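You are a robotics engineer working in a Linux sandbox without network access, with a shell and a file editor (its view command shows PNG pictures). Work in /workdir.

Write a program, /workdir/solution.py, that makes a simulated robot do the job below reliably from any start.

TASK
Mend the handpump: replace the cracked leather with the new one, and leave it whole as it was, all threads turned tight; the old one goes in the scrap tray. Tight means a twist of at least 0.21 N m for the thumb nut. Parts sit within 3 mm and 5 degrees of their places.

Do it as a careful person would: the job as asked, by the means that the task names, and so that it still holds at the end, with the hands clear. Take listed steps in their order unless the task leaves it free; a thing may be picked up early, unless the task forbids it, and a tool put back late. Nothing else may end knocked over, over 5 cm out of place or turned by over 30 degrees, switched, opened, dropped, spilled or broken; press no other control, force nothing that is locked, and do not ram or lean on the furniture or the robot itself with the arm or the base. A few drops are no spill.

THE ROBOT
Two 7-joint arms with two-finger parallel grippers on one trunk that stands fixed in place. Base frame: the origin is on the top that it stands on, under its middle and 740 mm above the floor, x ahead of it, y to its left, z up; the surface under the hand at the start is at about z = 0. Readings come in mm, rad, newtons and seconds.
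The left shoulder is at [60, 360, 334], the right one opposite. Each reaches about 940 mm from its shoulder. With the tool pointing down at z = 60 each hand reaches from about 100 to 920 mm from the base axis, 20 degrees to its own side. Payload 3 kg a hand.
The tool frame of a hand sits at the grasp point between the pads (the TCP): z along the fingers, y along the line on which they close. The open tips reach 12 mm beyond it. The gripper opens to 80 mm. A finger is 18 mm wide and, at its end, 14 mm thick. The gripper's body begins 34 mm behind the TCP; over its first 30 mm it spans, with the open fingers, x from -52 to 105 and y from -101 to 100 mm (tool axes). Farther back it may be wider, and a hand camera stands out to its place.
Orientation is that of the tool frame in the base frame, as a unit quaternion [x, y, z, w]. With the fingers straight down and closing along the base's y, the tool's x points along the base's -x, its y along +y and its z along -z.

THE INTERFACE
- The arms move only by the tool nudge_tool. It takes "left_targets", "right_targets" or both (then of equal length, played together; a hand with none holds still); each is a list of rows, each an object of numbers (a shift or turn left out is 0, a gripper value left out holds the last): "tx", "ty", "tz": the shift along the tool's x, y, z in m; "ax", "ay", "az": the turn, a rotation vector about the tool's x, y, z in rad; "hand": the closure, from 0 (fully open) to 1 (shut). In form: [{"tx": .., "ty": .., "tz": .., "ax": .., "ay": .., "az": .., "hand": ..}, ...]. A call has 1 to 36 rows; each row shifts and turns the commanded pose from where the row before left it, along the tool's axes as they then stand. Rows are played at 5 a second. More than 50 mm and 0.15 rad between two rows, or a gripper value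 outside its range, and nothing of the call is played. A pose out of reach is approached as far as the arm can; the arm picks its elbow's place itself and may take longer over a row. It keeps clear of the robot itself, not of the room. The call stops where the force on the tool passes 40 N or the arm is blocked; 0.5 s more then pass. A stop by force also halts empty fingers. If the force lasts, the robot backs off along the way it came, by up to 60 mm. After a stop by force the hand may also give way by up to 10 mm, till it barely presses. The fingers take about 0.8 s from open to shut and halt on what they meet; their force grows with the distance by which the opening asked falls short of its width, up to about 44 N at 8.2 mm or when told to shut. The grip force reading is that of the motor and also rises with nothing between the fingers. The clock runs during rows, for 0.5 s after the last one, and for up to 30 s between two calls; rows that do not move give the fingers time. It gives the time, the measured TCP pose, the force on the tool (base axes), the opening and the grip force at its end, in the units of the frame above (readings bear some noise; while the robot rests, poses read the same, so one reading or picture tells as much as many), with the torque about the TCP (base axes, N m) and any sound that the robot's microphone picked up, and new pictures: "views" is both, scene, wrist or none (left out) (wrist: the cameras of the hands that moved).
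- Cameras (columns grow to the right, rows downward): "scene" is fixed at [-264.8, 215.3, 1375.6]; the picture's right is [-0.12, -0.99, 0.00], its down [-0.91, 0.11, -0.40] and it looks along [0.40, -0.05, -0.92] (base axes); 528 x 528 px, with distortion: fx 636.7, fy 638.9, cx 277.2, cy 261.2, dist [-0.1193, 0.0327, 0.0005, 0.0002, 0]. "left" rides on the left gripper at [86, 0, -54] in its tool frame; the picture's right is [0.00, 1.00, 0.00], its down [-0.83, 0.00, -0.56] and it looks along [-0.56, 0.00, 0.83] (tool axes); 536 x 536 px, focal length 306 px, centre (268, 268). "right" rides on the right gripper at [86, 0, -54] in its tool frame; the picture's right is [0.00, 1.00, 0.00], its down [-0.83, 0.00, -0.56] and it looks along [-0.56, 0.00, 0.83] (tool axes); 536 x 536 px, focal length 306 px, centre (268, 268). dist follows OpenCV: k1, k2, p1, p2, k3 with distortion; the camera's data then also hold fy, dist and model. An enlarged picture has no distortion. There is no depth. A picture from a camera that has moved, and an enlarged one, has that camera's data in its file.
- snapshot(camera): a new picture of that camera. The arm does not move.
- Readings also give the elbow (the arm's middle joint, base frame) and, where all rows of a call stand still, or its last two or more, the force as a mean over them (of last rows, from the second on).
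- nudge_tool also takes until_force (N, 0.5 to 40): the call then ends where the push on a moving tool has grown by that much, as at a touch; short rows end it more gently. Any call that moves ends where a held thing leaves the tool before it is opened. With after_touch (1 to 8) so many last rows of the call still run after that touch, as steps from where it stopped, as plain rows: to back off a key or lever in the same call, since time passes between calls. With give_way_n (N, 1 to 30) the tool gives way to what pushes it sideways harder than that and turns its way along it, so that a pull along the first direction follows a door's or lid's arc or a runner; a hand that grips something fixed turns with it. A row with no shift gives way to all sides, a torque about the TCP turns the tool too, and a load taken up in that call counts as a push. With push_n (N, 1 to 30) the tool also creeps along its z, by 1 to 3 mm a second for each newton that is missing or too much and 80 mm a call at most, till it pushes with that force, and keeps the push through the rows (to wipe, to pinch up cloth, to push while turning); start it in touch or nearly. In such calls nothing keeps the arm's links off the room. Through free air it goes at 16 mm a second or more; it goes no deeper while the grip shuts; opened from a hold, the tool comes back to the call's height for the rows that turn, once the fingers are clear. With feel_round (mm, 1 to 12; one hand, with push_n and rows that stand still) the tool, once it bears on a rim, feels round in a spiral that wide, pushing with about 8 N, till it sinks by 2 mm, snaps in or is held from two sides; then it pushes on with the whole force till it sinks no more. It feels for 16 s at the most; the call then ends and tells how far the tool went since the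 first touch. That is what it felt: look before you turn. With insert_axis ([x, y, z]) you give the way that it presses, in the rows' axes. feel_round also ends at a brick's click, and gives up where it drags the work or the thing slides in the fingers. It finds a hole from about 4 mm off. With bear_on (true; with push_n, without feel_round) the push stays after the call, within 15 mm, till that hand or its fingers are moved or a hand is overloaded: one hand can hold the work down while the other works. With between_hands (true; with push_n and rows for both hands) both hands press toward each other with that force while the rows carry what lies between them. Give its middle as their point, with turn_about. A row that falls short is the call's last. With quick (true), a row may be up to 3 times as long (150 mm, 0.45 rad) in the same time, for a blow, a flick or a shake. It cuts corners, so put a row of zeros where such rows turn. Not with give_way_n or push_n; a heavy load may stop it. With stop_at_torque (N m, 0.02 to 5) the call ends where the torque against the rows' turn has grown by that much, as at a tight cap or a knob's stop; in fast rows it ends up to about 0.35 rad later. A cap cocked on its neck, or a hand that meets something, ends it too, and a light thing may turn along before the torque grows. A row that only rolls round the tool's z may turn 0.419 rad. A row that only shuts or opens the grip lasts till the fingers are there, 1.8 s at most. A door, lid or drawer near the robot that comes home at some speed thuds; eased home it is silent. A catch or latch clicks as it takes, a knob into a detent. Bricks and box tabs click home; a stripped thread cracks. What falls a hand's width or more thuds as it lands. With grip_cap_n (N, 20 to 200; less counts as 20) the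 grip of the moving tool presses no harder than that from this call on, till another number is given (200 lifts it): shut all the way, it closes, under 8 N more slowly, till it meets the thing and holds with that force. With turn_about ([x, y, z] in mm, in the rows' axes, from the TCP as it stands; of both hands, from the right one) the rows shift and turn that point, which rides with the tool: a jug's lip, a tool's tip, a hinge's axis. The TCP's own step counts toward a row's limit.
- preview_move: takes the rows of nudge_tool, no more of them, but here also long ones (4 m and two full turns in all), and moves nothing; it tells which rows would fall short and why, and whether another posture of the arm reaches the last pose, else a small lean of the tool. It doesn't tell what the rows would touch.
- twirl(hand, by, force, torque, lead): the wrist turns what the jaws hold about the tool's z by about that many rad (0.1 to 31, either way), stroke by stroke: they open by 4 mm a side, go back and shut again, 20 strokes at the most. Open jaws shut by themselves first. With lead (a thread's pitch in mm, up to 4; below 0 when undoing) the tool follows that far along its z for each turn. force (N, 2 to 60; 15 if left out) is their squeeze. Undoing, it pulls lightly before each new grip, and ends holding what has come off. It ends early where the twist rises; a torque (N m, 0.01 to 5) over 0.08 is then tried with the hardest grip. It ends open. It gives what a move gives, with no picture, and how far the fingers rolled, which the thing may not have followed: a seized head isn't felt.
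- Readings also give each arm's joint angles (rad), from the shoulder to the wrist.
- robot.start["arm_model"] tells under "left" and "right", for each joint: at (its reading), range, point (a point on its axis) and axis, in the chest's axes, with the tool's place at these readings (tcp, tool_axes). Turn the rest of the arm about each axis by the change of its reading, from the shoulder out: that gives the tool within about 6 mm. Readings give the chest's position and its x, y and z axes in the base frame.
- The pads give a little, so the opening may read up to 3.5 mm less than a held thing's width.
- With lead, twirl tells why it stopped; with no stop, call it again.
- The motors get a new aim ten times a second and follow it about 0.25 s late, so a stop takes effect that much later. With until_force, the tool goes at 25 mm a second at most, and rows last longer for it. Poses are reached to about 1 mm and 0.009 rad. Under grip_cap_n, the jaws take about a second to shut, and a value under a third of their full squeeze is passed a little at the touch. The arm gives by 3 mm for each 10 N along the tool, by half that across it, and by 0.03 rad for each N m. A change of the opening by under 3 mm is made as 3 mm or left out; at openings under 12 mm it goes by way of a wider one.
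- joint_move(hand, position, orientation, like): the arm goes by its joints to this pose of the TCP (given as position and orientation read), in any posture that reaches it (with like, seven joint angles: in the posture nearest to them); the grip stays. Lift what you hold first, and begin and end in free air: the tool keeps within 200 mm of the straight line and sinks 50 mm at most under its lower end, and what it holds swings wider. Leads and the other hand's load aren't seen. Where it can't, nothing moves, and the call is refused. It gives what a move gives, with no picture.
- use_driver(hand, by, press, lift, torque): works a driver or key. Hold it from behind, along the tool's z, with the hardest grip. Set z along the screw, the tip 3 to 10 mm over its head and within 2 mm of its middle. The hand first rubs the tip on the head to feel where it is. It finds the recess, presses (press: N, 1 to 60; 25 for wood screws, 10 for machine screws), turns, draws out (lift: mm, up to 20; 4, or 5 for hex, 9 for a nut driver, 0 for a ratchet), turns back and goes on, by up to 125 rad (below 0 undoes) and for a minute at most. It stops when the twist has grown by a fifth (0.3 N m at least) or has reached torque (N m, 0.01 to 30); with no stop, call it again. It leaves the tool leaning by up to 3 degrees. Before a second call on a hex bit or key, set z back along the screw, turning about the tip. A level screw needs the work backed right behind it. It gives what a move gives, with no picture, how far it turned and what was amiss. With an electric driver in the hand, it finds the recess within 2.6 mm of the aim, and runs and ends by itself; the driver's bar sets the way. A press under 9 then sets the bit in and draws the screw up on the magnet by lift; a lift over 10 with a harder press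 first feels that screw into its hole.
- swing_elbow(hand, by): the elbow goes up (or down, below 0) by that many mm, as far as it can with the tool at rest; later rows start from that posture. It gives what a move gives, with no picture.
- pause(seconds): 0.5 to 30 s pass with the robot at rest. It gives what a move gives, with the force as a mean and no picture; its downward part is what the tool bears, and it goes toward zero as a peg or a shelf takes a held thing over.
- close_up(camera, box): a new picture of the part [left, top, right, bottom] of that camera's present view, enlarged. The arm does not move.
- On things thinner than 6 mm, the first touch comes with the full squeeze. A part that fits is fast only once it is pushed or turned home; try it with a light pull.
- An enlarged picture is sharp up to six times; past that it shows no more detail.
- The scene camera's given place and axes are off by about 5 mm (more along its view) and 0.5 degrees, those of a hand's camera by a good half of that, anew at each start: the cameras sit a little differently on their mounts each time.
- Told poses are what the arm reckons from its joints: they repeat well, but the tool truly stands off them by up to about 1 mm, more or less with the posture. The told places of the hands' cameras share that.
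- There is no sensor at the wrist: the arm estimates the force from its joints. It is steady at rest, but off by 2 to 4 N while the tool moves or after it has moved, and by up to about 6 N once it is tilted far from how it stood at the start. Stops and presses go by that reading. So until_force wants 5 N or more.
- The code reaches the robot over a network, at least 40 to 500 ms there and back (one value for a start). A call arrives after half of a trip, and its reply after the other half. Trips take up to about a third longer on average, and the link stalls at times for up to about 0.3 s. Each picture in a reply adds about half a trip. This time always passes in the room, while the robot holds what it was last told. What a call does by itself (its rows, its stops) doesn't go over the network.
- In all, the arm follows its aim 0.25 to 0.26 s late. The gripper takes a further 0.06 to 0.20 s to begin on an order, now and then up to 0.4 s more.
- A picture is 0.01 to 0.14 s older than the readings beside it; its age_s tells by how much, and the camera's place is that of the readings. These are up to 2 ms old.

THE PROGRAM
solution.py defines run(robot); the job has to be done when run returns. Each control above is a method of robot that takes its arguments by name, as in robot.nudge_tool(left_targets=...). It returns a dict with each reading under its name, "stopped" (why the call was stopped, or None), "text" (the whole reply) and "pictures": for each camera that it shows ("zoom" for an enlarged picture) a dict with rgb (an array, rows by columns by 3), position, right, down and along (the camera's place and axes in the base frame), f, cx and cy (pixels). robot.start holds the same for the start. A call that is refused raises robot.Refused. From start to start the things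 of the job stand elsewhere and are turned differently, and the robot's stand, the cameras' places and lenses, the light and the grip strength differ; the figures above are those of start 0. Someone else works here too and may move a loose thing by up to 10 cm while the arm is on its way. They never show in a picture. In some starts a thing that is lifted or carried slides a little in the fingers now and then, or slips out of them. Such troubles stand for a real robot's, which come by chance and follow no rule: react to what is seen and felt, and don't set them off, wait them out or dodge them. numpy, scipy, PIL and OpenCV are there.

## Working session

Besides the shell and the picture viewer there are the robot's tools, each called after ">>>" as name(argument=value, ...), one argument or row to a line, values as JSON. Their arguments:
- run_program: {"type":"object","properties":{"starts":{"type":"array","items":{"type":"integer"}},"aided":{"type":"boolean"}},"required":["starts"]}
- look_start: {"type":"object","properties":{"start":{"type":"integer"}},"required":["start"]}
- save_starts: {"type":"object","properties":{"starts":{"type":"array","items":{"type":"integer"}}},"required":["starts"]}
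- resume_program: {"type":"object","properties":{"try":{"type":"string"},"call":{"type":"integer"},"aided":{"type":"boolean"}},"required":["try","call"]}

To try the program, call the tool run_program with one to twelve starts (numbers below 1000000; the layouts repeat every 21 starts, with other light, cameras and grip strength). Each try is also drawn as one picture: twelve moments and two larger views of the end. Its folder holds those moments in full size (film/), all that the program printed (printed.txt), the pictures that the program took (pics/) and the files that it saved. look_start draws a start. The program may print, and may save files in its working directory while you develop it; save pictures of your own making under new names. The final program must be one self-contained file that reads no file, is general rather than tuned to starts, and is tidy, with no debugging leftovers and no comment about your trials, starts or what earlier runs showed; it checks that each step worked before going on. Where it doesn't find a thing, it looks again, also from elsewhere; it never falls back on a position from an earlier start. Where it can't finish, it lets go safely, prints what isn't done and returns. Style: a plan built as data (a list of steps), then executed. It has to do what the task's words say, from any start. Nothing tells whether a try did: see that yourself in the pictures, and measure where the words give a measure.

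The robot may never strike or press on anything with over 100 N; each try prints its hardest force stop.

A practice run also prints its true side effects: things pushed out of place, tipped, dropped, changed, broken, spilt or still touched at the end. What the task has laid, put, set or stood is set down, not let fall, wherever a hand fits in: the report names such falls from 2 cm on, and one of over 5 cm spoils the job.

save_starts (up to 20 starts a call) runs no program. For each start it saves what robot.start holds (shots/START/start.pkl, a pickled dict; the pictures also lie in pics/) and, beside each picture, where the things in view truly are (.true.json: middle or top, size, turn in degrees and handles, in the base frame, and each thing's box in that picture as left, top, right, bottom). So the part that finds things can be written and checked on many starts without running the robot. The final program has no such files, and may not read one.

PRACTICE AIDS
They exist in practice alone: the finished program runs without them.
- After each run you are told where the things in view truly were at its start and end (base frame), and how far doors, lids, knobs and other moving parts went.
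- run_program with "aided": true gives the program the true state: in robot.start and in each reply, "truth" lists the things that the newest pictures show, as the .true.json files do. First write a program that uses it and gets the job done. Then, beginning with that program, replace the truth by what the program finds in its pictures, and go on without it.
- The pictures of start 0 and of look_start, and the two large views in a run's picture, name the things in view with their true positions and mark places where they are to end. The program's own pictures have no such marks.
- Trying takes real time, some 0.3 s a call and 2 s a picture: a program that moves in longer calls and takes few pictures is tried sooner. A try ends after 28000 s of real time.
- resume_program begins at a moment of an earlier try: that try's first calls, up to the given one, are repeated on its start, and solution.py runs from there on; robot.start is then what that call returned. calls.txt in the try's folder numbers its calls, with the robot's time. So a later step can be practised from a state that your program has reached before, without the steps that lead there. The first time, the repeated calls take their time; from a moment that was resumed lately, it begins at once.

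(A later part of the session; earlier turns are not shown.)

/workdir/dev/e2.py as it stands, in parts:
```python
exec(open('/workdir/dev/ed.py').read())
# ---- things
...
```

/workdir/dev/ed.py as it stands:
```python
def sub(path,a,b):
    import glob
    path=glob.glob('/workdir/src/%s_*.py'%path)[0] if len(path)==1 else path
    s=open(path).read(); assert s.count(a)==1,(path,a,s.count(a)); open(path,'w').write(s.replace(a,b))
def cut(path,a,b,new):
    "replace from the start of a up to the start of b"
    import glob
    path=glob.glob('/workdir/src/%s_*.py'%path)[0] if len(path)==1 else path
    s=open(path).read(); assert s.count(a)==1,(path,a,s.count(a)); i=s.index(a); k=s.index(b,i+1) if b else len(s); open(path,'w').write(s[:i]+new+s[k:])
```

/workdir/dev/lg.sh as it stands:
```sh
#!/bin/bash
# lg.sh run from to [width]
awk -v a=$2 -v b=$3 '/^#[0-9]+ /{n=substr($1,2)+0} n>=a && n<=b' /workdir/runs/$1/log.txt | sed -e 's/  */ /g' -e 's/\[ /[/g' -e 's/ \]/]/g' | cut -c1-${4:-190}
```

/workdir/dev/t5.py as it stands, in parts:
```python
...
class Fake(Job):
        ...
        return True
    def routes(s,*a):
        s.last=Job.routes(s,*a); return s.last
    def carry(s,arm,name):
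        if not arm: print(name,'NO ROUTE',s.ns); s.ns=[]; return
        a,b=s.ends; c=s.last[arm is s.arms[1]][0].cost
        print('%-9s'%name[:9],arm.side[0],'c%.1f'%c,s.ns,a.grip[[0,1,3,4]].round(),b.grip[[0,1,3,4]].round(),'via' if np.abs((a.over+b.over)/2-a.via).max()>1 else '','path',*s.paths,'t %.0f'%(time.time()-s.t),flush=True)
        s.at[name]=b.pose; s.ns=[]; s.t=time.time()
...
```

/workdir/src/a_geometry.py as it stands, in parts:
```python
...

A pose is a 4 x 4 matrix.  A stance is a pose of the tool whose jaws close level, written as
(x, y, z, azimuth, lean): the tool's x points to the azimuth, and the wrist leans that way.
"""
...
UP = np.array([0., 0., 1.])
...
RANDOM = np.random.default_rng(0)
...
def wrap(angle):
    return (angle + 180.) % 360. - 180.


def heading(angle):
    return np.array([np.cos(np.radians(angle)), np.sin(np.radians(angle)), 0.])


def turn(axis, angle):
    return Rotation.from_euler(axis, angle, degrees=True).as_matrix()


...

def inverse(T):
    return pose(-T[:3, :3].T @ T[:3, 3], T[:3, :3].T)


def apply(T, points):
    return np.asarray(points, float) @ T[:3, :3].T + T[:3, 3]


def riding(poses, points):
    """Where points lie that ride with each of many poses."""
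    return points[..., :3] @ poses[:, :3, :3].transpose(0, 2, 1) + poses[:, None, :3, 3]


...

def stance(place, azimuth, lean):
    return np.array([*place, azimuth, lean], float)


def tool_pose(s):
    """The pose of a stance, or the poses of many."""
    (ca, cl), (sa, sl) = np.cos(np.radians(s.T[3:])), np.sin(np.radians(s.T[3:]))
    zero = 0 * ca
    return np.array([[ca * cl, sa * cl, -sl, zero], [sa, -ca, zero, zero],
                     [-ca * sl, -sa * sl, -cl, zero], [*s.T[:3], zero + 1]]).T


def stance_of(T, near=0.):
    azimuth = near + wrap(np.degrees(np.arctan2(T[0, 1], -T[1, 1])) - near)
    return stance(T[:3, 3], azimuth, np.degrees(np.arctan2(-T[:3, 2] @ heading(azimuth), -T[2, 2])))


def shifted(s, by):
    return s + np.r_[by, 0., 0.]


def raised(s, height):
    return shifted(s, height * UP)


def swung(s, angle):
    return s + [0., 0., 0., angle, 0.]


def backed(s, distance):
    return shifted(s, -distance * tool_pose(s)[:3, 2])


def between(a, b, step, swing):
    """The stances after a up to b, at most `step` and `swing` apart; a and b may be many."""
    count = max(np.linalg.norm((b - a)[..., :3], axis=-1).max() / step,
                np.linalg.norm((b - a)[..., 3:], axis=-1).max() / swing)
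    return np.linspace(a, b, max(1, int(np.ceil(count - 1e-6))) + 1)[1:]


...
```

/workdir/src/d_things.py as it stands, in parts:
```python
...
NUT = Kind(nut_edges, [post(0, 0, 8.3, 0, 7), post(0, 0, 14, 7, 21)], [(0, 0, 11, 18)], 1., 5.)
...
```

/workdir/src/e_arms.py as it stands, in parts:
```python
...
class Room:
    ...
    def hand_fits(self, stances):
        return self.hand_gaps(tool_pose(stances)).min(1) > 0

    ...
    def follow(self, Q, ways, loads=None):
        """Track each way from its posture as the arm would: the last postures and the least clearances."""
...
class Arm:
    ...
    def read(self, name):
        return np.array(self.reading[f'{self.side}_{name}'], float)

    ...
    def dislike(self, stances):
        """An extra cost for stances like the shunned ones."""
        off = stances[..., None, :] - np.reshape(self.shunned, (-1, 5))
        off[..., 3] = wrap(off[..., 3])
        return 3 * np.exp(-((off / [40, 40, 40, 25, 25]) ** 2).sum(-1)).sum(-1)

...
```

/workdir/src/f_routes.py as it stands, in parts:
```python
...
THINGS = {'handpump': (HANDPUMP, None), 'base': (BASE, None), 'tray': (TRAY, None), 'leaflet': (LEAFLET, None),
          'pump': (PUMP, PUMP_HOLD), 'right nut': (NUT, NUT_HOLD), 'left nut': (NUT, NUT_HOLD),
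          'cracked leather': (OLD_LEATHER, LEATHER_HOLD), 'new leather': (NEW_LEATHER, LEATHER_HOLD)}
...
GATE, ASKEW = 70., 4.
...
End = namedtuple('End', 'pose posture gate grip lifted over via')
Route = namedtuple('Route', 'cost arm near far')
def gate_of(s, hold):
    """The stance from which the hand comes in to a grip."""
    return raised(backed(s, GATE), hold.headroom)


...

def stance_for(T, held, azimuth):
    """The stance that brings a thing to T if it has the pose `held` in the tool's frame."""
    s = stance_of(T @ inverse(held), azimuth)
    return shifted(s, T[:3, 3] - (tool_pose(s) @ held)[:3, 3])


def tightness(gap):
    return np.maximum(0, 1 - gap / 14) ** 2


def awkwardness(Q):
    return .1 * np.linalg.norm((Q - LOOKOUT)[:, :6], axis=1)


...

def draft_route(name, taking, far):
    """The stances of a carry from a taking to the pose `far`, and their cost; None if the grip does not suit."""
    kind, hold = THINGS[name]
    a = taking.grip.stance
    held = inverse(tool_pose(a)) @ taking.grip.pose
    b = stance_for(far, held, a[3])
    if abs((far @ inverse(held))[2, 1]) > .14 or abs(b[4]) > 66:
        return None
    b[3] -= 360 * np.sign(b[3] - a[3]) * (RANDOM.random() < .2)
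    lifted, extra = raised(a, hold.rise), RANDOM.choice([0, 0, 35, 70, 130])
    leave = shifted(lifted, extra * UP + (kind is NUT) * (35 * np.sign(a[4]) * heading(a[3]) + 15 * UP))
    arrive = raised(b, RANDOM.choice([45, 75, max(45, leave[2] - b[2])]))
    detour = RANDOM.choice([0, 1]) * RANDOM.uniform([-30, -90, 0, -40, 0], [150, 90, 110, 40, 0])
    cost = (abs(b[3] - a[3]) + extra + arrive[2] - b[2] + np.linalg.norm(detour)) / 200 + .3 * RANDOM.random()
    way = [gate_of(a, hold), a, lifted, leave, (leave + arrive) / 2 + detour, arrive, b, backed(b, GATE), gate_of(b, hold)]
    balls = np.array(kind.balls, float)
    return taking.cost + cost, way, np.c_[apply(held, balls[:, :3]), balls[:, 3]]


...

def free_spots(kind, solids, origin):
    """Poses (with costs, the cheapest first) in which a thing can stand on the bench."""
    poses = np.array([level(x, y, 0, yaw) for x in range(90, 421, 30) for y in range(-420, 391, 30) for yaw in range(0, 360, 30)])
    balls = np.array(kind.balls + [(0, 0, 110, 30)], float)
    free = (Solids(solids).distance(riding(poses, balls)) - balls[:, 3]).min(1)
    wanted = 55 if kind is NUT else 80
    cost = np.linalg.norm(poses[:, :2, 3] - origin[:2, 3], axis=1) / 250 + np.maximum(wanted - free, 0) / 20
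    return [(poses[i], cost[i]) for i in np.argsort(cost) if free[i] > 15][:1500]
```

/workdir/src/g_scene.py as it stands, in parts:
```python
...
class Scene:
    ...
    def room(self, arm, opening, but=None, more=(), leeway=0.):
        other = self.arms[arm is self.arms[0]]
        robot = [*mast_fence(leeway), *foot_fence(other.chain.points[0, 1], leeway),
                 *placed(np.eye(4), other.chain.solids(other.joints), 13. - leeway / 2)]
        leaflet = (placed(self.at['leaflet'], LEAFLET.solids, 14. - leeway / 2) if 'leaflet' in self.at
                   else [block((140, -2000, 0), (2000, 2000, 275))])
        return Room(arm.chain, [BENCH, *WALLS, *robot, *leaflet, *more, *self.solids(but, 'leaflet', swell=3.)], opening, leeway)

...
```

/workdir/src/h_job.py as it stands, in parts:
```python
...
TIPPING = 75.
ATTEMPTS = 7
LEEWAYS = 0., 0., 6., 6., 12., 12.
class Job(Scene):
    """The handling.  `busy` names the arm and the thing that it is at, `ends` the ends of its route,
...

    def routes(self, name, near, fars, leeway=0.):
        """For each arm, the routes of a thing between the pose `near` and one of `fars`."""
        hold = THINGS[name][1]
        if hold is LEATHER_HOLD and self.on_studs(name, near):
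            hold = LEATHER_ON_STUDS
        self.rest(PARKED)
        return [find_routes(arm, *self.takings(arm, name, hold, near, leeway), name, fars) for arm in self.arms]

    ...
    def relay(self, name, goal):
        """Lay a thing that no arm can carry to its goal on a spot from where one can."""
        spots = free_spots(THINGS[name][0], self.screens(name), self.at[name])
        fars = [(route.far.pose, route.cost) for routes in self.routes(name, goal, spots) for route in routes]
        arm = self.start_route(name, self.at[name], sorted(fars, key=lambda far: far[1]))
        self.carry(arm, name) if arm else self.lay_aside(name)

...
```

```bash
cd /workdir; cat dev/harness.py; cp -r src dev/src_v6; for s in 60 67; do cat dev/keep/032/032_start$s/printed.txt | head -30; done; sh dev/lg.sh dev/keep/032/032_start60 240 258 230
```

```text
# ======================================================================== practice harness (dev only)
import pickle, base64, traceback, time as _time, functools
np.set_printoptions(precision=2, suppress=True, linewidth=220)
_log = open('log.txt', 'w'); _looks = []; _S = dict(n=0, job=None, truth=None)
def LOG(*a):
    print(*a, file=_log, flush=True)
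def P(T):
    return '(%.1f %.1f %.1f y%.1f t%.1f)' % (*T[:3, 3], yaw_of(T), tilt_of(T))
def brief(x):
    if isinstance(x, Fit): return '%s share %.2f n %d' % (P(x.pose), x.share, x.found)
    if isinstance(x, End): return 'End%s' % x.grip
    if isinstance(x, Arm): return x.side
    if isinstance(x, np.ndarray): return P(x) if x.shape == (4, 4) else str(x)
    if isinstance(x, (str, float, int, bool)) or x is None: return str(x)
    if isinstance(x, tuple) and not hasattr(x, '_fields'): return ' '.join(map(brief, x))
    return '.'
class Spy:
    def __init__(s, robot):
        s.r = robot; s.start = robot.start; s.Refused = robot.Refused
    def __getattr__(s, name):
        def call(**k):
            try:
                r = getattr(s.r, name)(**k)
            except s.Refused as e:
                _S['n'] += 1; LOG('#%d REFUSED' % _S['n'], name, e); raise
            _S['n'] += 1; _S['truth'] = r.get('truth')
            side = k.get('hand') or k.get('camera') or ('left' if 'left_targets' in k else 'right' if 'right_targets' in k else None)
            extra = [l[:110] for l in r['text'].split('\n') if l and not l.startswith(('left_', 'right_', 'chest', 'head pan', 'time', 'left joints', 'right joints', 'truth'))]
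            line = '#%d %s %s t%s' % (_S['n'], name[:5], side and side[0], r.get('time'))
            if name in ('nudge_tool', 'joint_move'):
                T = pose(r[side + '_position'], Rotation.from_quat(r[side + '_orientation']).as_matrix())
                a = _S['job'].arms[side == 'right']
                line += ' r%d %s' % (len(k.get(side + '_targets', [])), stance_of(T))
                if name == 'nudge_tool':
                    line += ' e%s lag%.2f' % (T[:3, 3] - a.aim[:3, 3], Rotation.from_matrix(T[:3, :3] @ a.aim[:3, :3].T).as_rotvec(degrees=True)[2])
                line += ' F%s Tz%.2f w%.1f g%.0f' % (np.array(r[side + '_wrist_force']), r[side + '_wrist_torque'][2], r[side + '_gripper_width'], r[side + '_grasp_force'])
            if name in ('snapshot', 'close_up'):
                extra = [e for e in extra if 'sound' in e]
                now = ['%s[%g %g %g] y%g t%g' % (t['name'][:7], *t['centre'], t['yaw'], t.get('tilt') or 0) for t in r.get('truth') or [] if 'centre' in t]
                line += ' ' + ' '.join(x for x in now if x not in _S.setdefault('told', set())); _S['told'].update(now)
            LOG(line, extra or '')
            return r
        return call
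def _traced(f):
    @functools.wraps(f)
    def g(self, *a, **k):
        t = _time.process_time()
        try:
            r = f(self, *a, **k)
        except Trouble as e:
            LOG('   !!', f.__name__, brief(a), '->', e); raise
        more = ' abs ' + P(a[0].pose @ r) if f.__name__ in ('see_held',) else ''
        LOG('   >', f.__name__, brief(a), '->', brief(r) + more, '[%.1fs]' % (_time.process_time() - t))
        return r
    return g
for _n in TRACE:
    if hasattr(Job, _n): setattr(Job, _n, _traced(getattr(Job, _n)))
_fit = fit
def fit(views, kind, guess, *a, **k):
    r = _fit(views, kind, guess, *a, **k)
    import sys
    who = sys._getframe(1).f_code.co_name
    if who in ('see_held', 'see_base', 'calibrate'): LOG('      fit', who, len(views), brief(r), 'moved', (inverse(guess) @ r.pose)[:3, 3])
    return r
_look = Arm.look
def look(self, *a, **k):
    v = _look(self, *a, **k)
    if v:
        j = _S['job']
        _looks.append(dict(n=_S['n'], side=self.side, pose=self.pose, width=self.width, q=self.joints, mount=self.mount, at=dict(j.at), truth=_S['truth']))
        pickle.dump(_looks, open('looks.pkl', 'wb'))
    return v
Arm.look = look
_init = Job.__init__
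def init(self, robot):
    _init(self, robot); _S['job'] = self
    if RESUME:
        st = pickle.loads(base64.b64decode(RESUME)); _S['n'] = st['n']
        self.__dict__.update(st['job'])
        for arm, d in zip(self.arms, st['arms']): arm.__dict__.update(d)
Job.__init__ = init
def _marked(i, step):
    @functools.wraps(step)
    def g(job, *a):
        st = dict(n=_S['n'], step=i, job={k: v for k, v in job.__dict__.items() if k not in ('arms', 'busy', 'ends')}, start=job.arms[0].robot.start,
                  arms=[{k: getattr(x, k) for k in ('aim', 'stance', 'mount', 'shunned')} for x in job.arms])
        st['start'] = {k: v for k, v in st['start'].items() if k in ('arm_model', 'chest position')}
        if not job.busy: pickle.dump(st, open('state_%d_%d.pkl' % (i, _S['n']), 'wb'))
        LOG('=== step', i, a, 'after call', _S['n']); _S['step'] = i
        return step(job, *a)
    return g
PLAN = [p._replace(action=_marked(i, p.action)) for i, p in enumerate(PLAN)]
_print = print
def print(*a, **k):
    LOG('   PRINT', *a)
    if 'file' not in k: _print('#%d' % _S['n'], *[str(x)[:150] for x in a])
def LOG(*a):
    _print(*a, file=_log, flush=True)
_survey = Job.survey
def survey(job, *a):
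    if job.lost and 'base' in job.at: _marked(_S.get('step', 0), lambda j: None)(job)
    return _survey(job, *a)
Job.survey = survey
if RESUME:
    _st = pickle.loads(base64.b64decode(RESUME)); PLAN = PLAN[_st['step']:]
if STEPS: PLAN = [p for p in PLAN if p[0] in STEPS] if isinstance(STEPS, list) else PLAN[:STEPS]
_run = run
def run(robot):
    spy = Spy(robot)
    if RESUME:
        spy.start = dict(_st['start'], **robot.start)
        if len(spy.start.get('pictures') or {}) < 2 or 'left' not in spy.start['pictures']:
            spy.start['pictures'] = {s: robot.snapshot(camera=s)['pictures'][s] for s in SIDES}
            _st['n'] += 2; globals()['RESUME'] = base64.b64encode(pickle.dumps(_st))
    try:
        _run(spy)
    except Exception:
        LOG(traceback.format_exc()); _print(traceback.format_exc()[-500:])
#248 lift off the pump: the left arm stopped: stopped in row 11 (left hand): the held thing left the tool; the commanded pose is now the measured one
#249 the jaws do not hold the pump
#292 lift off the pump: the pump is not where it was
#331 lift off the pump: the pump is not where it was
#373 lift off the pump: the pump is not where it was
#409 lift off the pump: the pump is not where it was
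#444 lift off the pump: the pump is not where it was
#485 lift off the pump: the pump is not where it was
#515 Not done: lift off the pump; put the cracked leather in the scrap tray; lay the new leather on the base; put the pump back; put the left nut on; turn the left n
#281 put the cracked leather in the scrap tray: the right arm stopped: stopped in row 13 (right hand): the held thing left the tool; the commanded pose is 
#389 put the pump back: the pump does not come free
#421 put the pump back: the pump is not where it was
#457 put the pump back: the pump is not to be seen
#496 put the pump back: the pump is not to be seen
#527 put the pump back: the pump is not to be seen
#561 put the pump back: the pump is not to be seen
#594 put the pump back: the pump is not to be seen
#625 put the pump back: the pump is not to be seen
#625 Not done: put the pump back; put the left nut on; turn the left nut tight; put the right nut on; turn the right nut tight; see that the cracked leather is stillawk: fatal: cannot open file `/workdir/runs/dev/keep/032/032_start60/log.txt' for reading: No such file or directory
```

```bash
cd /workdir; cat > /tmp/e1.py <<'EOF'
exec(open('dev/ed.py').read())
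sub('a','''A pose is a 4 x 4 matrix.  A stance is a pose of the tool whose jaws close level, written as
(x, y, z, azimuth, lean): the tool's x points to the azimuth, and the wrist leans that way.''',
'''A pose is a 4 x 4 matrix.  A stance is a pose of the tool, written as (x, y, z, azimuth, lean, roll):
the tool's x points to the azimuth, the wrist leans that way, and the jaws close off level by the roll.''')
cut('a','def heading(angle):','def turn(','''def heading(angle):
    return np.array([np.cos(np.radians(angle)), np.sin(np.radians(angle)), 0. * angle]).T


''')
cut('a','def inverse(T):','def apply(','''def inverse(T):
    return np.linalg.inv(T)


''')
cut('a','def stance(place','def between(','''def stance(place, azimuth, lean):
    return np.array([*place, azimuth, lean, 0.])


def tool_pose(s):
    """The pose of a stance, or the poses of many."""
    (ca, cl, cr), (sa, sl, sr) = np.cos(np.radians(s.T[3:])), np.sin(np.radians(s.T[3:]))
    zero = 0 * ca
    ahead, across, down = np.array([[ca, sa, zero, zero], [sa * cr, -ca * cr, sr, zero], [sa * sr, -ca * sr, -cr, zero]])
    return np.array([cl * ahead + sl * down, across, cl * down - sl * ahead, [*s.T[:3], zero + 1]]).T


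def stance_of(T, near=0.):
    """The stance of a pose, or the stances of many, with the azimuth that lies nearest to `near`."""
    x, y, z, place = T.T[:, :3]
    azimuth = near + wrap(np.degrees(np.arctan2(y[0], -y[1])) - near)
    ahead = heading(azimuth).T
    lean, roll = np.degrees([np.arctan2(-(z * ahead).sum(0), (x * ahead).sum(0)), np.arcsin(y[2].clip(-1, 1))])
    return np.array([*place, azimuth, lean, roll]).T


def shifted(s, by):
    return s + by @ np.eye(3, 6)


def raised(s, height):
    return shifted(s, np.multiply.outer(height, UP))


def swung(s, angle):
    return s + np.multiply.outer(angle, np.eye(6)[3])


def backed(s, distance):
    return shifted(s, -distance * tool_pose(s)[..., :3, 2])


''')
sub('e','''np.reshape(self.shunned, (-1, 5))''','np.reshape(self.shunned, (-1, 6))')
sub('e','[40, 40, 40, 25, 25]','[40, 40, 40, 25, 25, 25]')
cut('f','def stance_for(','def tightness(','''def stance_for(T, held, azimuth):
    """The stance that brings a thing to T if it has the pose `held` in the tool's frame; both may be many."""
    return stance_of(T @ inverse(held), azimuth)


''')
cut('f','def draft_route(','def free_spots(','''def draft_routes(name, taken, fars, count=30000):
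    """Random carries from the takings to `fars`: the indices of both, the stances, the load's balls and the costs."""
    kind, hold = THINGS[name]
    i, j = ((len(options) * RANDOM.random(count) ** power).astype(int) for options, power in ((taken, 2.5), (fars, 2.)))
    a, near, near_cost = (np.array(part)[i] for part in zip(*((t.grip.stance, t.grip.pose, t.cost) for t in taken)))
    far, far_cost = (np.array(part)[j] for part in zip(*fars))
    held = inverse(tool_pose(a)) @ near
    b = stance_for(far, held, a[:, 3])
    b[:, 3] -= 360 * np.sign(b[:, 3] - a[:, 3]) * (RANDOM.random(count) < .2)
    lifted, extra = raised(a, hold.rise), RANDOM.choice([0, 0, 35, 70, 130], count)
    leave = shifted(raised(lifted, extra), (kind is NUT) * (35 * np.sign(a[:, 4:5]) * heading(a[:, 3]) + 15 * UP))
    drop = np.where(RANDOM.random(count) < .33, np.maximum(45, leave[:, 2] - b[:, 2]), RANDOM.choice([45, 75], count))
    detour = RANDOM.choice([0, 1], (count, 1)) * RANDOM.uniform([-30, -90, 0, -40, 0, 0], [150, 90, 110, 40, 0, 0], (count, 6))
    ways = np.stack([gate_of(a, hold), a, lifted, leave, (leave + raised(b, drop)) / 2 + detour, raised(b, drop),
                     b, backed(b, GATE), gate_of(b, hold)], 1)
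    effort = np.abs(b[:, 3] - a[:, 3]) + extra + drop + np.linalg.norm(detour, axis=1) + 10 * np.abs(b[:, 5])
    balls = np.array(kind.balls, float)
    loads = np.dstack([riding(held, balls), np.tile(balls[:, 3], (count, 1))])
    return i, j, ways, loads, near_cost + far_cost + effort / 200 + .3 * RANDOM.random(count)


def find_routes(arm, room, taken, name, fars, wanted=1):
    """Some cheap routes from one of the takings to one of `fars` (pose, cost), the cheapest first."""
    if not taken or not fars:
        return []
    i, j, ways, loads, costs = draft_routes(name, taken, fars)
    costs += arm.dislike(ways[:, 6])
    Q, gaps = np.array([taking.last for taking in taken])[i], np.full(len(i), 50.)
    order = np.array([k for k in np.argsort(costs) if abs(ways[k, 6, 4]) < 80 and abs(ways[k, 6, 5]) < 30], int)
    found, followed = [], 0
    for live in np.split(order, 200 * np.cumsum(range(1, 17))):
        for k in (6, 7, 8, 5, 4, 3):
            live = live[room.hand_fits(ways[live, k])] if len(live) else live
        followed += len(live)
        for legs, loaded in ((slice(2, 4), False), (slice(3, 6), True), (slice(5, 9), False)):
            Q[live], gap = room.follow(Q[live], ways[live, legs], loads[live] if loaded else None)
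            gaps[live], live = np.minimum(gaps[live], gap), live[gap > 0]
        found += list(live)
        if len(found) >= wanted or followed > 2500:
            break
    costs += tightness(gaps) + awkwardness(Q)
    return [Route(costs[k], arm, End(taken[i[k]].grip.pose, taken[i[k]].first, *ways[k, :5]),
                  End(fars[j[k]][0], Q[k], *ways[k, [8, 6]], raised(ways[k, 6], 33), *ways[k, [5, 4]]))
            for k in sorted(found, key=lambda k: costs[k])]


''')
sub('h','''    def routes(self, name, near, fars, leeway=0.):''','''    def routes(self, name, near, fars, leeway=0., wanted=1):''')
sub('h','''leeway), name, fars) for arm in self.arms]''','''leeway), name, fars, wanted) for arm in self.arms]''')
sub('h','self.routes(name, goal, spots) for','self.routes(name, goal, spots, wanted=60) for')
sub('h','ATTEMPTS = 7','ATTEMPTS = 10')
EOF
python3 /tmp/e1.py; sed -i 's/a.grip\[\[0,1,3,4\]\]/a.grip[[0,1,3,4]]/' dev/t5.py; export OMP_NUM_THREADS=1; (python3 dev/t5.py 0 > /tmp/o1 2>&1 &  python3 dev/t5.py 6 > /tmp/o2 2>&1; wait); cat /tmp/o1 /tmp/o2
```

```text
--- 0 [186.  80.] [138. -95.]
right nut l c2.1 [336, 164] [186.  18. -90.  25.] [270. -90. -60.  25.]  path 3 2 t 3
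left nut  r c2.3 [49, 208] [186. 142. 440.  25.] [330. 150. 440.  25.]  path 3 4 t 2
pump      r c3.3 [104, 23] [186.  80. -90. -48.] [ 270. -270. -120.  -48.]  path 2 2 t 2
cracked l r c2.0 [144, 404] [186.  80.  90.   0.] [272. 355.  64.  -0.]  path 4 2 t 10
new leath l c3.5 [142, 400] [138. -95. -26. -12.] [186.  80.  95. -12.] via path 2 3 t 11
pump      r c1.7 [108, 22, 111, 20, 104, 26, 111, 26] [ 270. -270. -120.  -48.] [186.  80. -90. -48.]  path 2 2 t 41
left nut  r c1.6 [54, 194] [330. 150. 440.  25.] [186. 142. 440.  25.]  path 3 4 t 2
right nut l c1.3 [337, 147] [270. -90. -90.  25.] [186.  18. -90.  25.]  path 2 3 t 3
--- 6 [136. -20.] [  75. -217.]
right nut l c3.4 [241, 17] [136. -82. -70.  25.] [ 180. -180.  -40.   25.]  path 4 3 t 6
left nut  r c2.2 [64, 267] [136.  42. 440.  25.] [270.  90. 440.  25.]  path 3 2 t 2
pump      r c3.7 [6, 23] [136. -20. -60. -48.] [420. 180. -30. -48.]  path 3 3 t 2
cracked l r c3.7 [176, 107] [136. -20. -95. -12.] [ 237.  291. -147.  -12.]  path 3 2 t 10
Traceback (most recent call last):
  File "/workdir/dev/t5.py", line 41, in <module>
    do(j,step)
    ~~^^^^^^^^
  File "/workdir/dev/t5.py", line 32, in do
    step.action(j,*step.things)
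    ~~~~~~~~~~~^^^^^^^^^^^^^^^^
  File "/workdir/src/h_job.py", line 361, in put_on
    self.carry(arm, name) if arm else self.relay(name, goal)
                                      ~~~~~~~~~~^^^^^^^^^^^^
  File "/workdir/src/h_job.py", line 345, in relay
    fars = [(route.far.pose, route.cost) for routes in self.routes(name, goal, spots, wanted=60) for route in routes]
                                                       ~~~~~~~~~~~^^^^^^^^^^^^^^^^^^^^^^^^^^^^^^
TypeError: Fake.routes() got an unexpected keyword argument 'wanted'
```

```bash
cd /workdir; cat > /tmp/e1.py <<'EOF'
exec(open('dev/ed.py').read())
sub('f','''    order = np.array([k for k in np.argsort(costs) if abs(ways[k, 6, 4]) < 80 and abs(ways[k, 6, 5]) < 30], int)
''','''    order = np.r_[np.argsort(costs[:3000]), 3000:len(costs)]
    order = order[(np.abs(ways[order, 6, 4:]) < [80, 30]).all(1)]
''')
sub('f','followed > 2500','followed > 3000')
sub('dev/t5.py','def routes(s,*a):\n        s.last=Job.routes(s,*a)','def routes(s,*a,**k):\n        s.last=Job.routes(s,*a,**k)')
EOF
python3 /tmp/e1.py; export OMP_NUM_THREADS=1; (python3 dev/t5.py 0 > /tmp/o1 2>&1 &  python3 dev/t5.py 6 > /tmp/o2 2>&1; wait); cat /tmp/o1 /tmp/o2
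```

```text
--- 0 [186.  80.] [138. -95.]
right nut l c2.4 [336, 164] [186.  18. -80.  25.] [270. -90. -80.  25.]  path 3 2 t 3
left nut  r c2.5 [49, 208] [186. 142.  90.  25.] [330. 150.  90.  25.]  path 3 3 t 2
pump      l c3.5 [94, 19] [186.  80.  90. -55.] [ 270. -270.  240.  -55.]  path 3 2 t 2
cracked l r c2.1 [126, 389] [186.  80.  90.   0.] [272. 355.  64.  -0.]  path 3 2 t 14
new leath l c3.5 [150, 369] [138. -95. -26. -12.] [186.  80.  95. -12.] via path 2 3 t 6
pump      l c2.0 [103, 14] [ 270. -270.  225.  -55.] [186.  80.  75. -55.]  path 2 3 t 2
left nut  r c1.6 [45, 233] [330. 150. 450.  25.] [186. 142. 440.  25.]  path 4 3 t 2
right nut l c1.3 [333, 168] [270. -90. -90.  25.] [186.  18. -90.  25.]  path 2 4 t 3
--- 6 [136. -20.] [  75. -217.]
right nut l c4.1 [241, 17] [136. -82. -60.  25.] [ 180. -210.   30.   25.]  path 3 3 t 4
left nut  r c2.5 [66, 272] [136.  42. 410.  25.] [270.  90. 440.  25.]  path 4 4 t 2
pump      r c3.9 [5, 24] [136. -20. -60. -48.] [420. 180. -30. -48.]  path 6 3 t 2
cracked l r c3.6 [188, 102] [136. -20. -95.   0.] [ 237.  291. -141.   -0.] via path 3 4 t 12
new leath l c10.2 [179, 139, 192, 119, 208, 137, 228, 144, 263, 177, 243, 165, 194, 130, 32, 0] [  75. -217.  108.   22.] [420. 390.  50.  22.] via path 4 4 t 115
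new leath l c2.5 [178, 121] [420. 390.  95.  -0.] [136. -20.  95.   0.] via path 2 3 t 23
pump      r c2.5 [3, 17] [420. 180. -60. -48.] [136. -20. -90. -48.] via path 2 3 t 11
left nut  r c1.6 [62, 254] [270.  90.  80.  25.] [136.  42.  90.  25.]  path 2 3 t 1
right nut l c2.4 [217, 21] [ 180. -210.   30.   25.] [136. -82. -70.  25.]  path 2 4 t 1
```

```bash
cd /workdir; cat dev/lg.sh dev/f.sh; cat dev/keep/032/032_start69/printed.txt; sh dev/lg.sh 032_start69 323 345 260
```

```text
#!/bin/bash
# lg.sh run from to [width]
awk -v a=$2 -v b=$3 '/^#[0-9]+ /{n=substr($1,2)+0} n>=a && n<=b' /workdir/runs/$1/log.txt | sed -e 's/  */ /g' -e 's/\[ /[/g' -e 's/ \]/]/g' | cut -c1-${4:-190}
#!/bin/bash
/workdir/dev/lg.sh $1 $2 $3 ${4:-165} | grep -v -E 'fit_level|joint [lr]|> arrive|previ|make_safe|PRINT|(snaps|close) [lr] tNone $' | sed -e 's/ tNone//' -e 's/ t[0-9.]* r/ r/' -e 's/\[[0-9.]*s\]$//' -e "s/\['stop.*/STOP/"
#349 lay the new leather on the base: the left arm stopped: out of reach
#392 lay the new leather on the base: the left arm stopped: out of reach
#421 lay the new leather on the base: the fingers met something on the way to the new leather
#537 there is no clear path for the arm
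#724 Not done: lay the new leather on the base; put the pump back; put the left nut on; turn the left nut tight; put the right nut on; turn the right nut tight; see 
#323 close r tNone 
 > examine . tray (236.5 292.8 -0.0 y62.3 t0.0) -> (236.8 291.9 0.0 y62.3 t0.0) share 1.00 n 62 [0.1s]
 > still_there tray . -> True [0.2s]
 > still_there new leather . -> True [0.1s]
 > still_there leaflet . -> True [0.2s]
=== step 8 ('new leather',) after call 323
#324 joint r t752.5 r0 [301.9 -285.6 674.9 -166.82 -5.73] F[1.7 0.5 0.5] Tz-0.17 w43.7 g0 
#325 joint r t753.6 r0 [299.5 -360.4 681.5 180. -3.67] F[1.1 1.8 0.7] Tz0.06 w43.7 g0 
#326 joint l t755.3 r0 [299.2 360.2 682. -179.88 -4.01] F[0.8 1. 1.3] Tz-0.25 w76.2 g0 
 > start_route new leather (135.5 -19.9 70.0 y-89.8 t0.0) . -> None [76.9s]
#327 nudge l t786.5 r1 [299.4 360. 681.6 -179.99 -4.13] e[-0.34 -0.11 0.09] lag0.00 F[0.8 1.1 1.4] Tz-0.27 w44.4 g0 
#328 joint l t788.8 r0 [470.9 294.3 599.4 -177.49 12.32] F[-1. 1.2 1.6] Tz-0.08 w44.4 g0 
#329 joint l t790.3 r0 [538.6 98.2 494.8 169.17 34.9] F[-0.3 1.8 2.1] Tz-0.21 w44.4 g0 
#330 joint l t792.0 r0 [400.9 -126.8 342. 135.04 41.44] F[0. 1.3 4.5] Tz-0.13 w44.4 g0 
#331 joint l t793.6 r0 [89.1 -160.3 177.8 93.03 30.82] F[0.9 0.4 2.8] Tz0.07 w44.4 g0 
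#332 joint l t794.8 r0 [75.8 -194.7 93.3 108.75 23.06] F[1.6 1. 2.5] Tz-0.07 w44.4 g0 
#333 joint l t795.7 r0 [64.2 -191.9 84.6 108.36 22.25] F[2.4 -0.5 1.1] Tz-0.15 w44.4 g0 
#334 previ l tNone ['every row is in reach']
#335 joint l t797.7 r0 [236. -152.6 223.9 128.72 34.08] F[0.2 0.8 2.3] Tz-0.15 w44.4 g0 
#336 joint l t799.2 r0 [460.5 -76.4 377.8 163.45 35.73] F[-2.2 -0.2 2.4] Tz-0.12 w44.4 g0 
#337 joint l t800.8 r0 [498. 64.6 507.8 -178.56 17.85] F[0.6 0.8 2.4] Tz-0.20 w44.4 g0 
#338 joint l t802.3 r0 [446.2 250.8 607.9 -176.21 6.22] F[-0.4 -0.6 2.6] Tz-0.11 w44.4 g0 
#339 joint l t803.9 r0 [299.7 360.1 681.3 -179.99 -3.67] F[1.1 -0.8 1.8] Tz0.11 w44.4 g0 
 > arrive left new leather [1.36 0.43 0.09 2.29 -1.21 0.11 1.37] [-1.97 0.96 1.32 2.72 -1.02 0.8 -1.42] . -> False [1.4s]
#340 nudge l t812.8 r1 [299.8 360. 681.3 -180. -3.78] e[0.06 -0.11 -0.21] lag-0.00 F[1. -0.8 1.8] Tz0.09 w44.4 g0 
#341 joint l t814.6 r0 [436.6 280.5 573.9 174.77 2.66] F[-0.9 0.1 2.] Tz-0.01 w44.4 g0 
#342 joint l t816.1 r0 [480.7 123.3 443.3 154.99 14.95] F[0.2 2.2 1.4] Tz-0.32 w44.4 g0 
#343 joint l t817.5 r0 [366.6 -44.8 280.6 117.79 16.01] F[-0.4 0.7 3.] Tz-0.14 w44.4 g0 
#344 joint l t818.7 r0 [231.1 -154.5 181. 111.99 18.17] F[-0.5 -0.4 2.1] Tz-0.12 w44.4 g0 
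#345 joint l t820.0 r0 [66.4 -198.1 87. 108.61 16.1] F[0.4 -0.6 2.4] Tz0.06 w44.4 g0 
```

```bash
cd /workdir; sh dev/lg.sh 032_start69 345 430 330 | grep -v -E 'joint [lr]|(snaps|close) [lr] tNone $|still_there' | head -60
```

```text
#346 previ l tNone ['every row is in reach']
 > arrive left new leather [1.14 0.45 0.33 2.28 -0.91 0.24 1.04] [0.33 0.15 -0.47 2.64 0.44 0.63 -2.8] . -> True [0.5s]
 > start_route new leather (72.8 -216.2 -0.0 y-31.6 t0.0) . -> left [15.3s]
 > examine . new leather (72.8 -216.2 -0.0 y-31.6 t0.0) 1.4 -> (75.5 -218.3 0.0 y-31.4 t0.0) share 0.90 n 92 [0.1s]
#348 nudge l t821.1 r1 [71. -204. 71.8 108.4 15.8] e[0.32 -0.06 -0.27] lag-0.21 F[1.1 -0.3 3.6] Tz-0.03 w44.4 g0 
#349 nudge l t823.9 r11 [75. -216.4 26. 108.41 15.9] e[-0.52 1.91 6.8] lag-0.20 F[-0.4 -0.4 2.6] Tz0.09 w44.4 g0 ["left hand out of reach, approached as far as the arm can: row 11 (row 11: the arm would meet the robot's body;"]
 !! reach_for left new leather (72.8 -216.2 -0.0 y-31.6 t0.0) [72.75 -216.16 19.2 108.42 16.] -> the left arm stopped: out of reach
 PRINT lay the new leather on the base: the left arm stopped: out of reach
#350 nudge l t824.9 r2 [75. -216.4 26.1 108.41 15.9] e[0. 0. 0.1] lag0.00 F[-0.5 -0.4 2.5] Tz0.09 w44.4 g0 
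#351 nudge l t826.9 r7 [68.8 -198.6 93.7 108.4 15.96] e[-0.14 -0.39 0.38] lag-0.01 F[1. -0.8 1.3] Tz-0.06 w44.4 g0 
 > examine . right nut (181.9 -182.8 -0.0 y-60.0 t0.0) -> (180.2 -181.1 -0.0 y-60.0 t0.0) share 0.94 n 130 [0.1s]
 > examine . left nut (269.5 119.4 -0.0 y60.0 t0.0) -> (271.6 118.0 -0.0 y60.0 t0.0) share 0.96 n 132 [0.1s]
 > examine . tray (236.8 291.9 0.0 y62.3 t0.0) -> (238.4 292.5 -0.0 y62.4 t0.0) share 1.00 n 62 [0.2s]
=== step 8 ('new leather',) after call 365
 > start_route new leather (135.5 -19.9 70.0 y-89.8 t0.0) . -> None [74.5s]
#369 nudge l t874.2 r1 [299.9 359.9 681.4 179.88 -3.78] e[0.16 -0.21 -0.11] lag-0.13 F[1.1 -0.1 2.9] Tz-0.04 w44.4 g0 
#376 previ l tNone ["left hand would fall short: row 2, 3, 4, 8, 9, 10, 11 (row 2: the arm would meet the robot's body; short by 25"]
#377 previ l tNone ["left hand would fall short: row 2, 3 (row 2: the arm would meet the robot's body; short by 25.0 mm and 0.0 rad"]
 > arrive left new leather [0.84 0.54 0.62 2.24 -0.61 0.37 -0.02] [1.18 0.54 0.17 2.03 -0.47 0.53 1.38] . -> False [0.5s]
 > start_route new leather (75.2 -215.7 0.0 y-31.9 t0.0) . -> None [17.9s]
#383 nudge l t899.4 r1 [299.7 360.4 681.4 179.89 -3.9] e[-0.04 0.29 -0.11] lag-0.12 F[1.2 0. 1.8] Tz0.10 w44.4 g0 
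#389 previ l tNone ['every row is in reach']
 > arrive left new leather [1.24 0.43 0.24 2.3 -0.81 0.21 0.97] [0.81 0.56 0.51 2.21 -0.6 0.22 0.05] . -> True [0.6s]
 > start_route new leather (75.2 -215.7 0.0 y-31.9 t0.0) . -> left [2.9s]
 > examine . new leather (75.2 -215.7 0.0 y-31.9 t0.0) 1.4 -> (75.2 -217.7 0.0 y-31.3 t0.0) share 0.96 n 98 [0.1s]
#391 nudge l t908.2 r1 [70.4 -203.1 72.5 108.36 15.94] e[0. 0.18 0.42] lag-0.31 F[1.3 0.9 2.4] Tz-0.15 w44.4 g0 
#392 nudge l t911.0 r11 [74.9 -216.9 23. 108.36 15.94] e[-0.35 0.74 3.78] lag-0.31 F[1.7 -0.6 1.7] Tz0.07 w44.4 g0 ["left hand out of reach, approached as far as the arm can: row 11 (row 11: the arm would meet the robot's body;"]
 !! reach_for left new leather (75.2 -215.7 0.0 y-31.9 t0.0) [75.19 -215.69 19.2 108.11 16.] -> the left arm stopped: out of reach
 PRINT lay the new leather on the base: the left arm stopped: out of reach
#393 nudge l t912.0 r2 [75. -217. 23.3 108.36 15.94] e[0.1 -0.1 0.3] lag0.00 F[1.7 -0.6 1.7] Tz0.07 w44.4 g0 
#394 nudge l t913.9 r7 [69. -198. 90. 108.85 15.93] e[0.15 0.66 -0.31] lag0.49 F[0.8 0.6 2.3] Tz-0.21 w44.4 g0 
 > examine . right nut (180.2 -181.1 -0.0 y-60.0 t0.0) -> (180.6 -181.5 -0.0 y-60.0 t0.0) share 0.91 n 127 [0.1s]
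 > examine . left nut (271.6 118.0 -0.0 y60.0 t0.0) -> (270.9 119.5 -0.0 y60.0 t0.0) share 0.94 n 130 [0.1s]
 > examine . tray (238.4 292.5 -0.0 y62.4 t0.0) -> (237.6 291.9 0.0 y62.4 t0.0) share 1.00 n 62 [0.1s]
=== step 8 ('new leather',) after call 409
 > start_route new leather (135.5 -19.9 70.0 y-89.8 t0.0) . -> None [75.1s]
 > start_route new leather (74.8 -217.4 0.0 y-31.9 t0.0) . -> None [28.8s]
#413 nudge l t963.0 r1 [299.9 359.8 681.5 179.89 -4.01] e[0.16 -0.31 -0.01] lag-0.11 F[0.3 0.1 1.] Tz0.09 w44.4 g0 
#418 previ l tNone ['every row is in reach']
 > arrive left new leather [1.14 0.45 0.36 2.32 0.12 0.18 -0.79] [1.03 0.5 0.35 2.2 0.11 0.26 -0.88] . -> True [0.2s]
 > start_route new leather (74.8 -217.4 0.0 y-31.9 t0.0) . -> left [1.7s]
 > examine . new leather (74.8 -217.4 0.0 y-31.9 t0.0) 1.4 -> (75.3 -217.7 -0.0 y-31.6 t0.0) share 0.93 n 95 [0.1s]
#420 nudge l t971.5 r1 [83.9 -204.9 72.1 58.26 16.06] e[0.65 -0.1 0.03] lag-0.19 F[0.3 0.3 2.9] Tz0.23 w44.4 g0 
#421 nudge l t974.3 r11 [76.4 -216.9 21.7 58.26 16.06] e[1.09 0.82 2.5] lag-0.19 F[1.9 -0.6 2.2] Tz0.22 w44.4 g0 
 !! reach_for left new leather (74.8 -217.4 0.0 y-31.9 t0.0) [74.81 -217.41 19.2 58.12 16.] -> the fingers met something on the way to the new leather
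 PRINT lay the new leather on the base: the fingers met something on the way to the new leather
#422 nudge l t975.3 r2 [76.3 -216.8 21.9 58.26 16.06] e[0.99 0.92 2.7] lag-0.19 F[1.9 -0.7 2.1] Tz0.21 w44.4 g0 
#423 nudge l t977.3 r7 [86.2 -200.2 88.9 58.26 16.06] e[0.79 1.08 2.41] lag-0.19 F[1.3 0.3 1.6] Tz-0.18 w44.4 g0 
```

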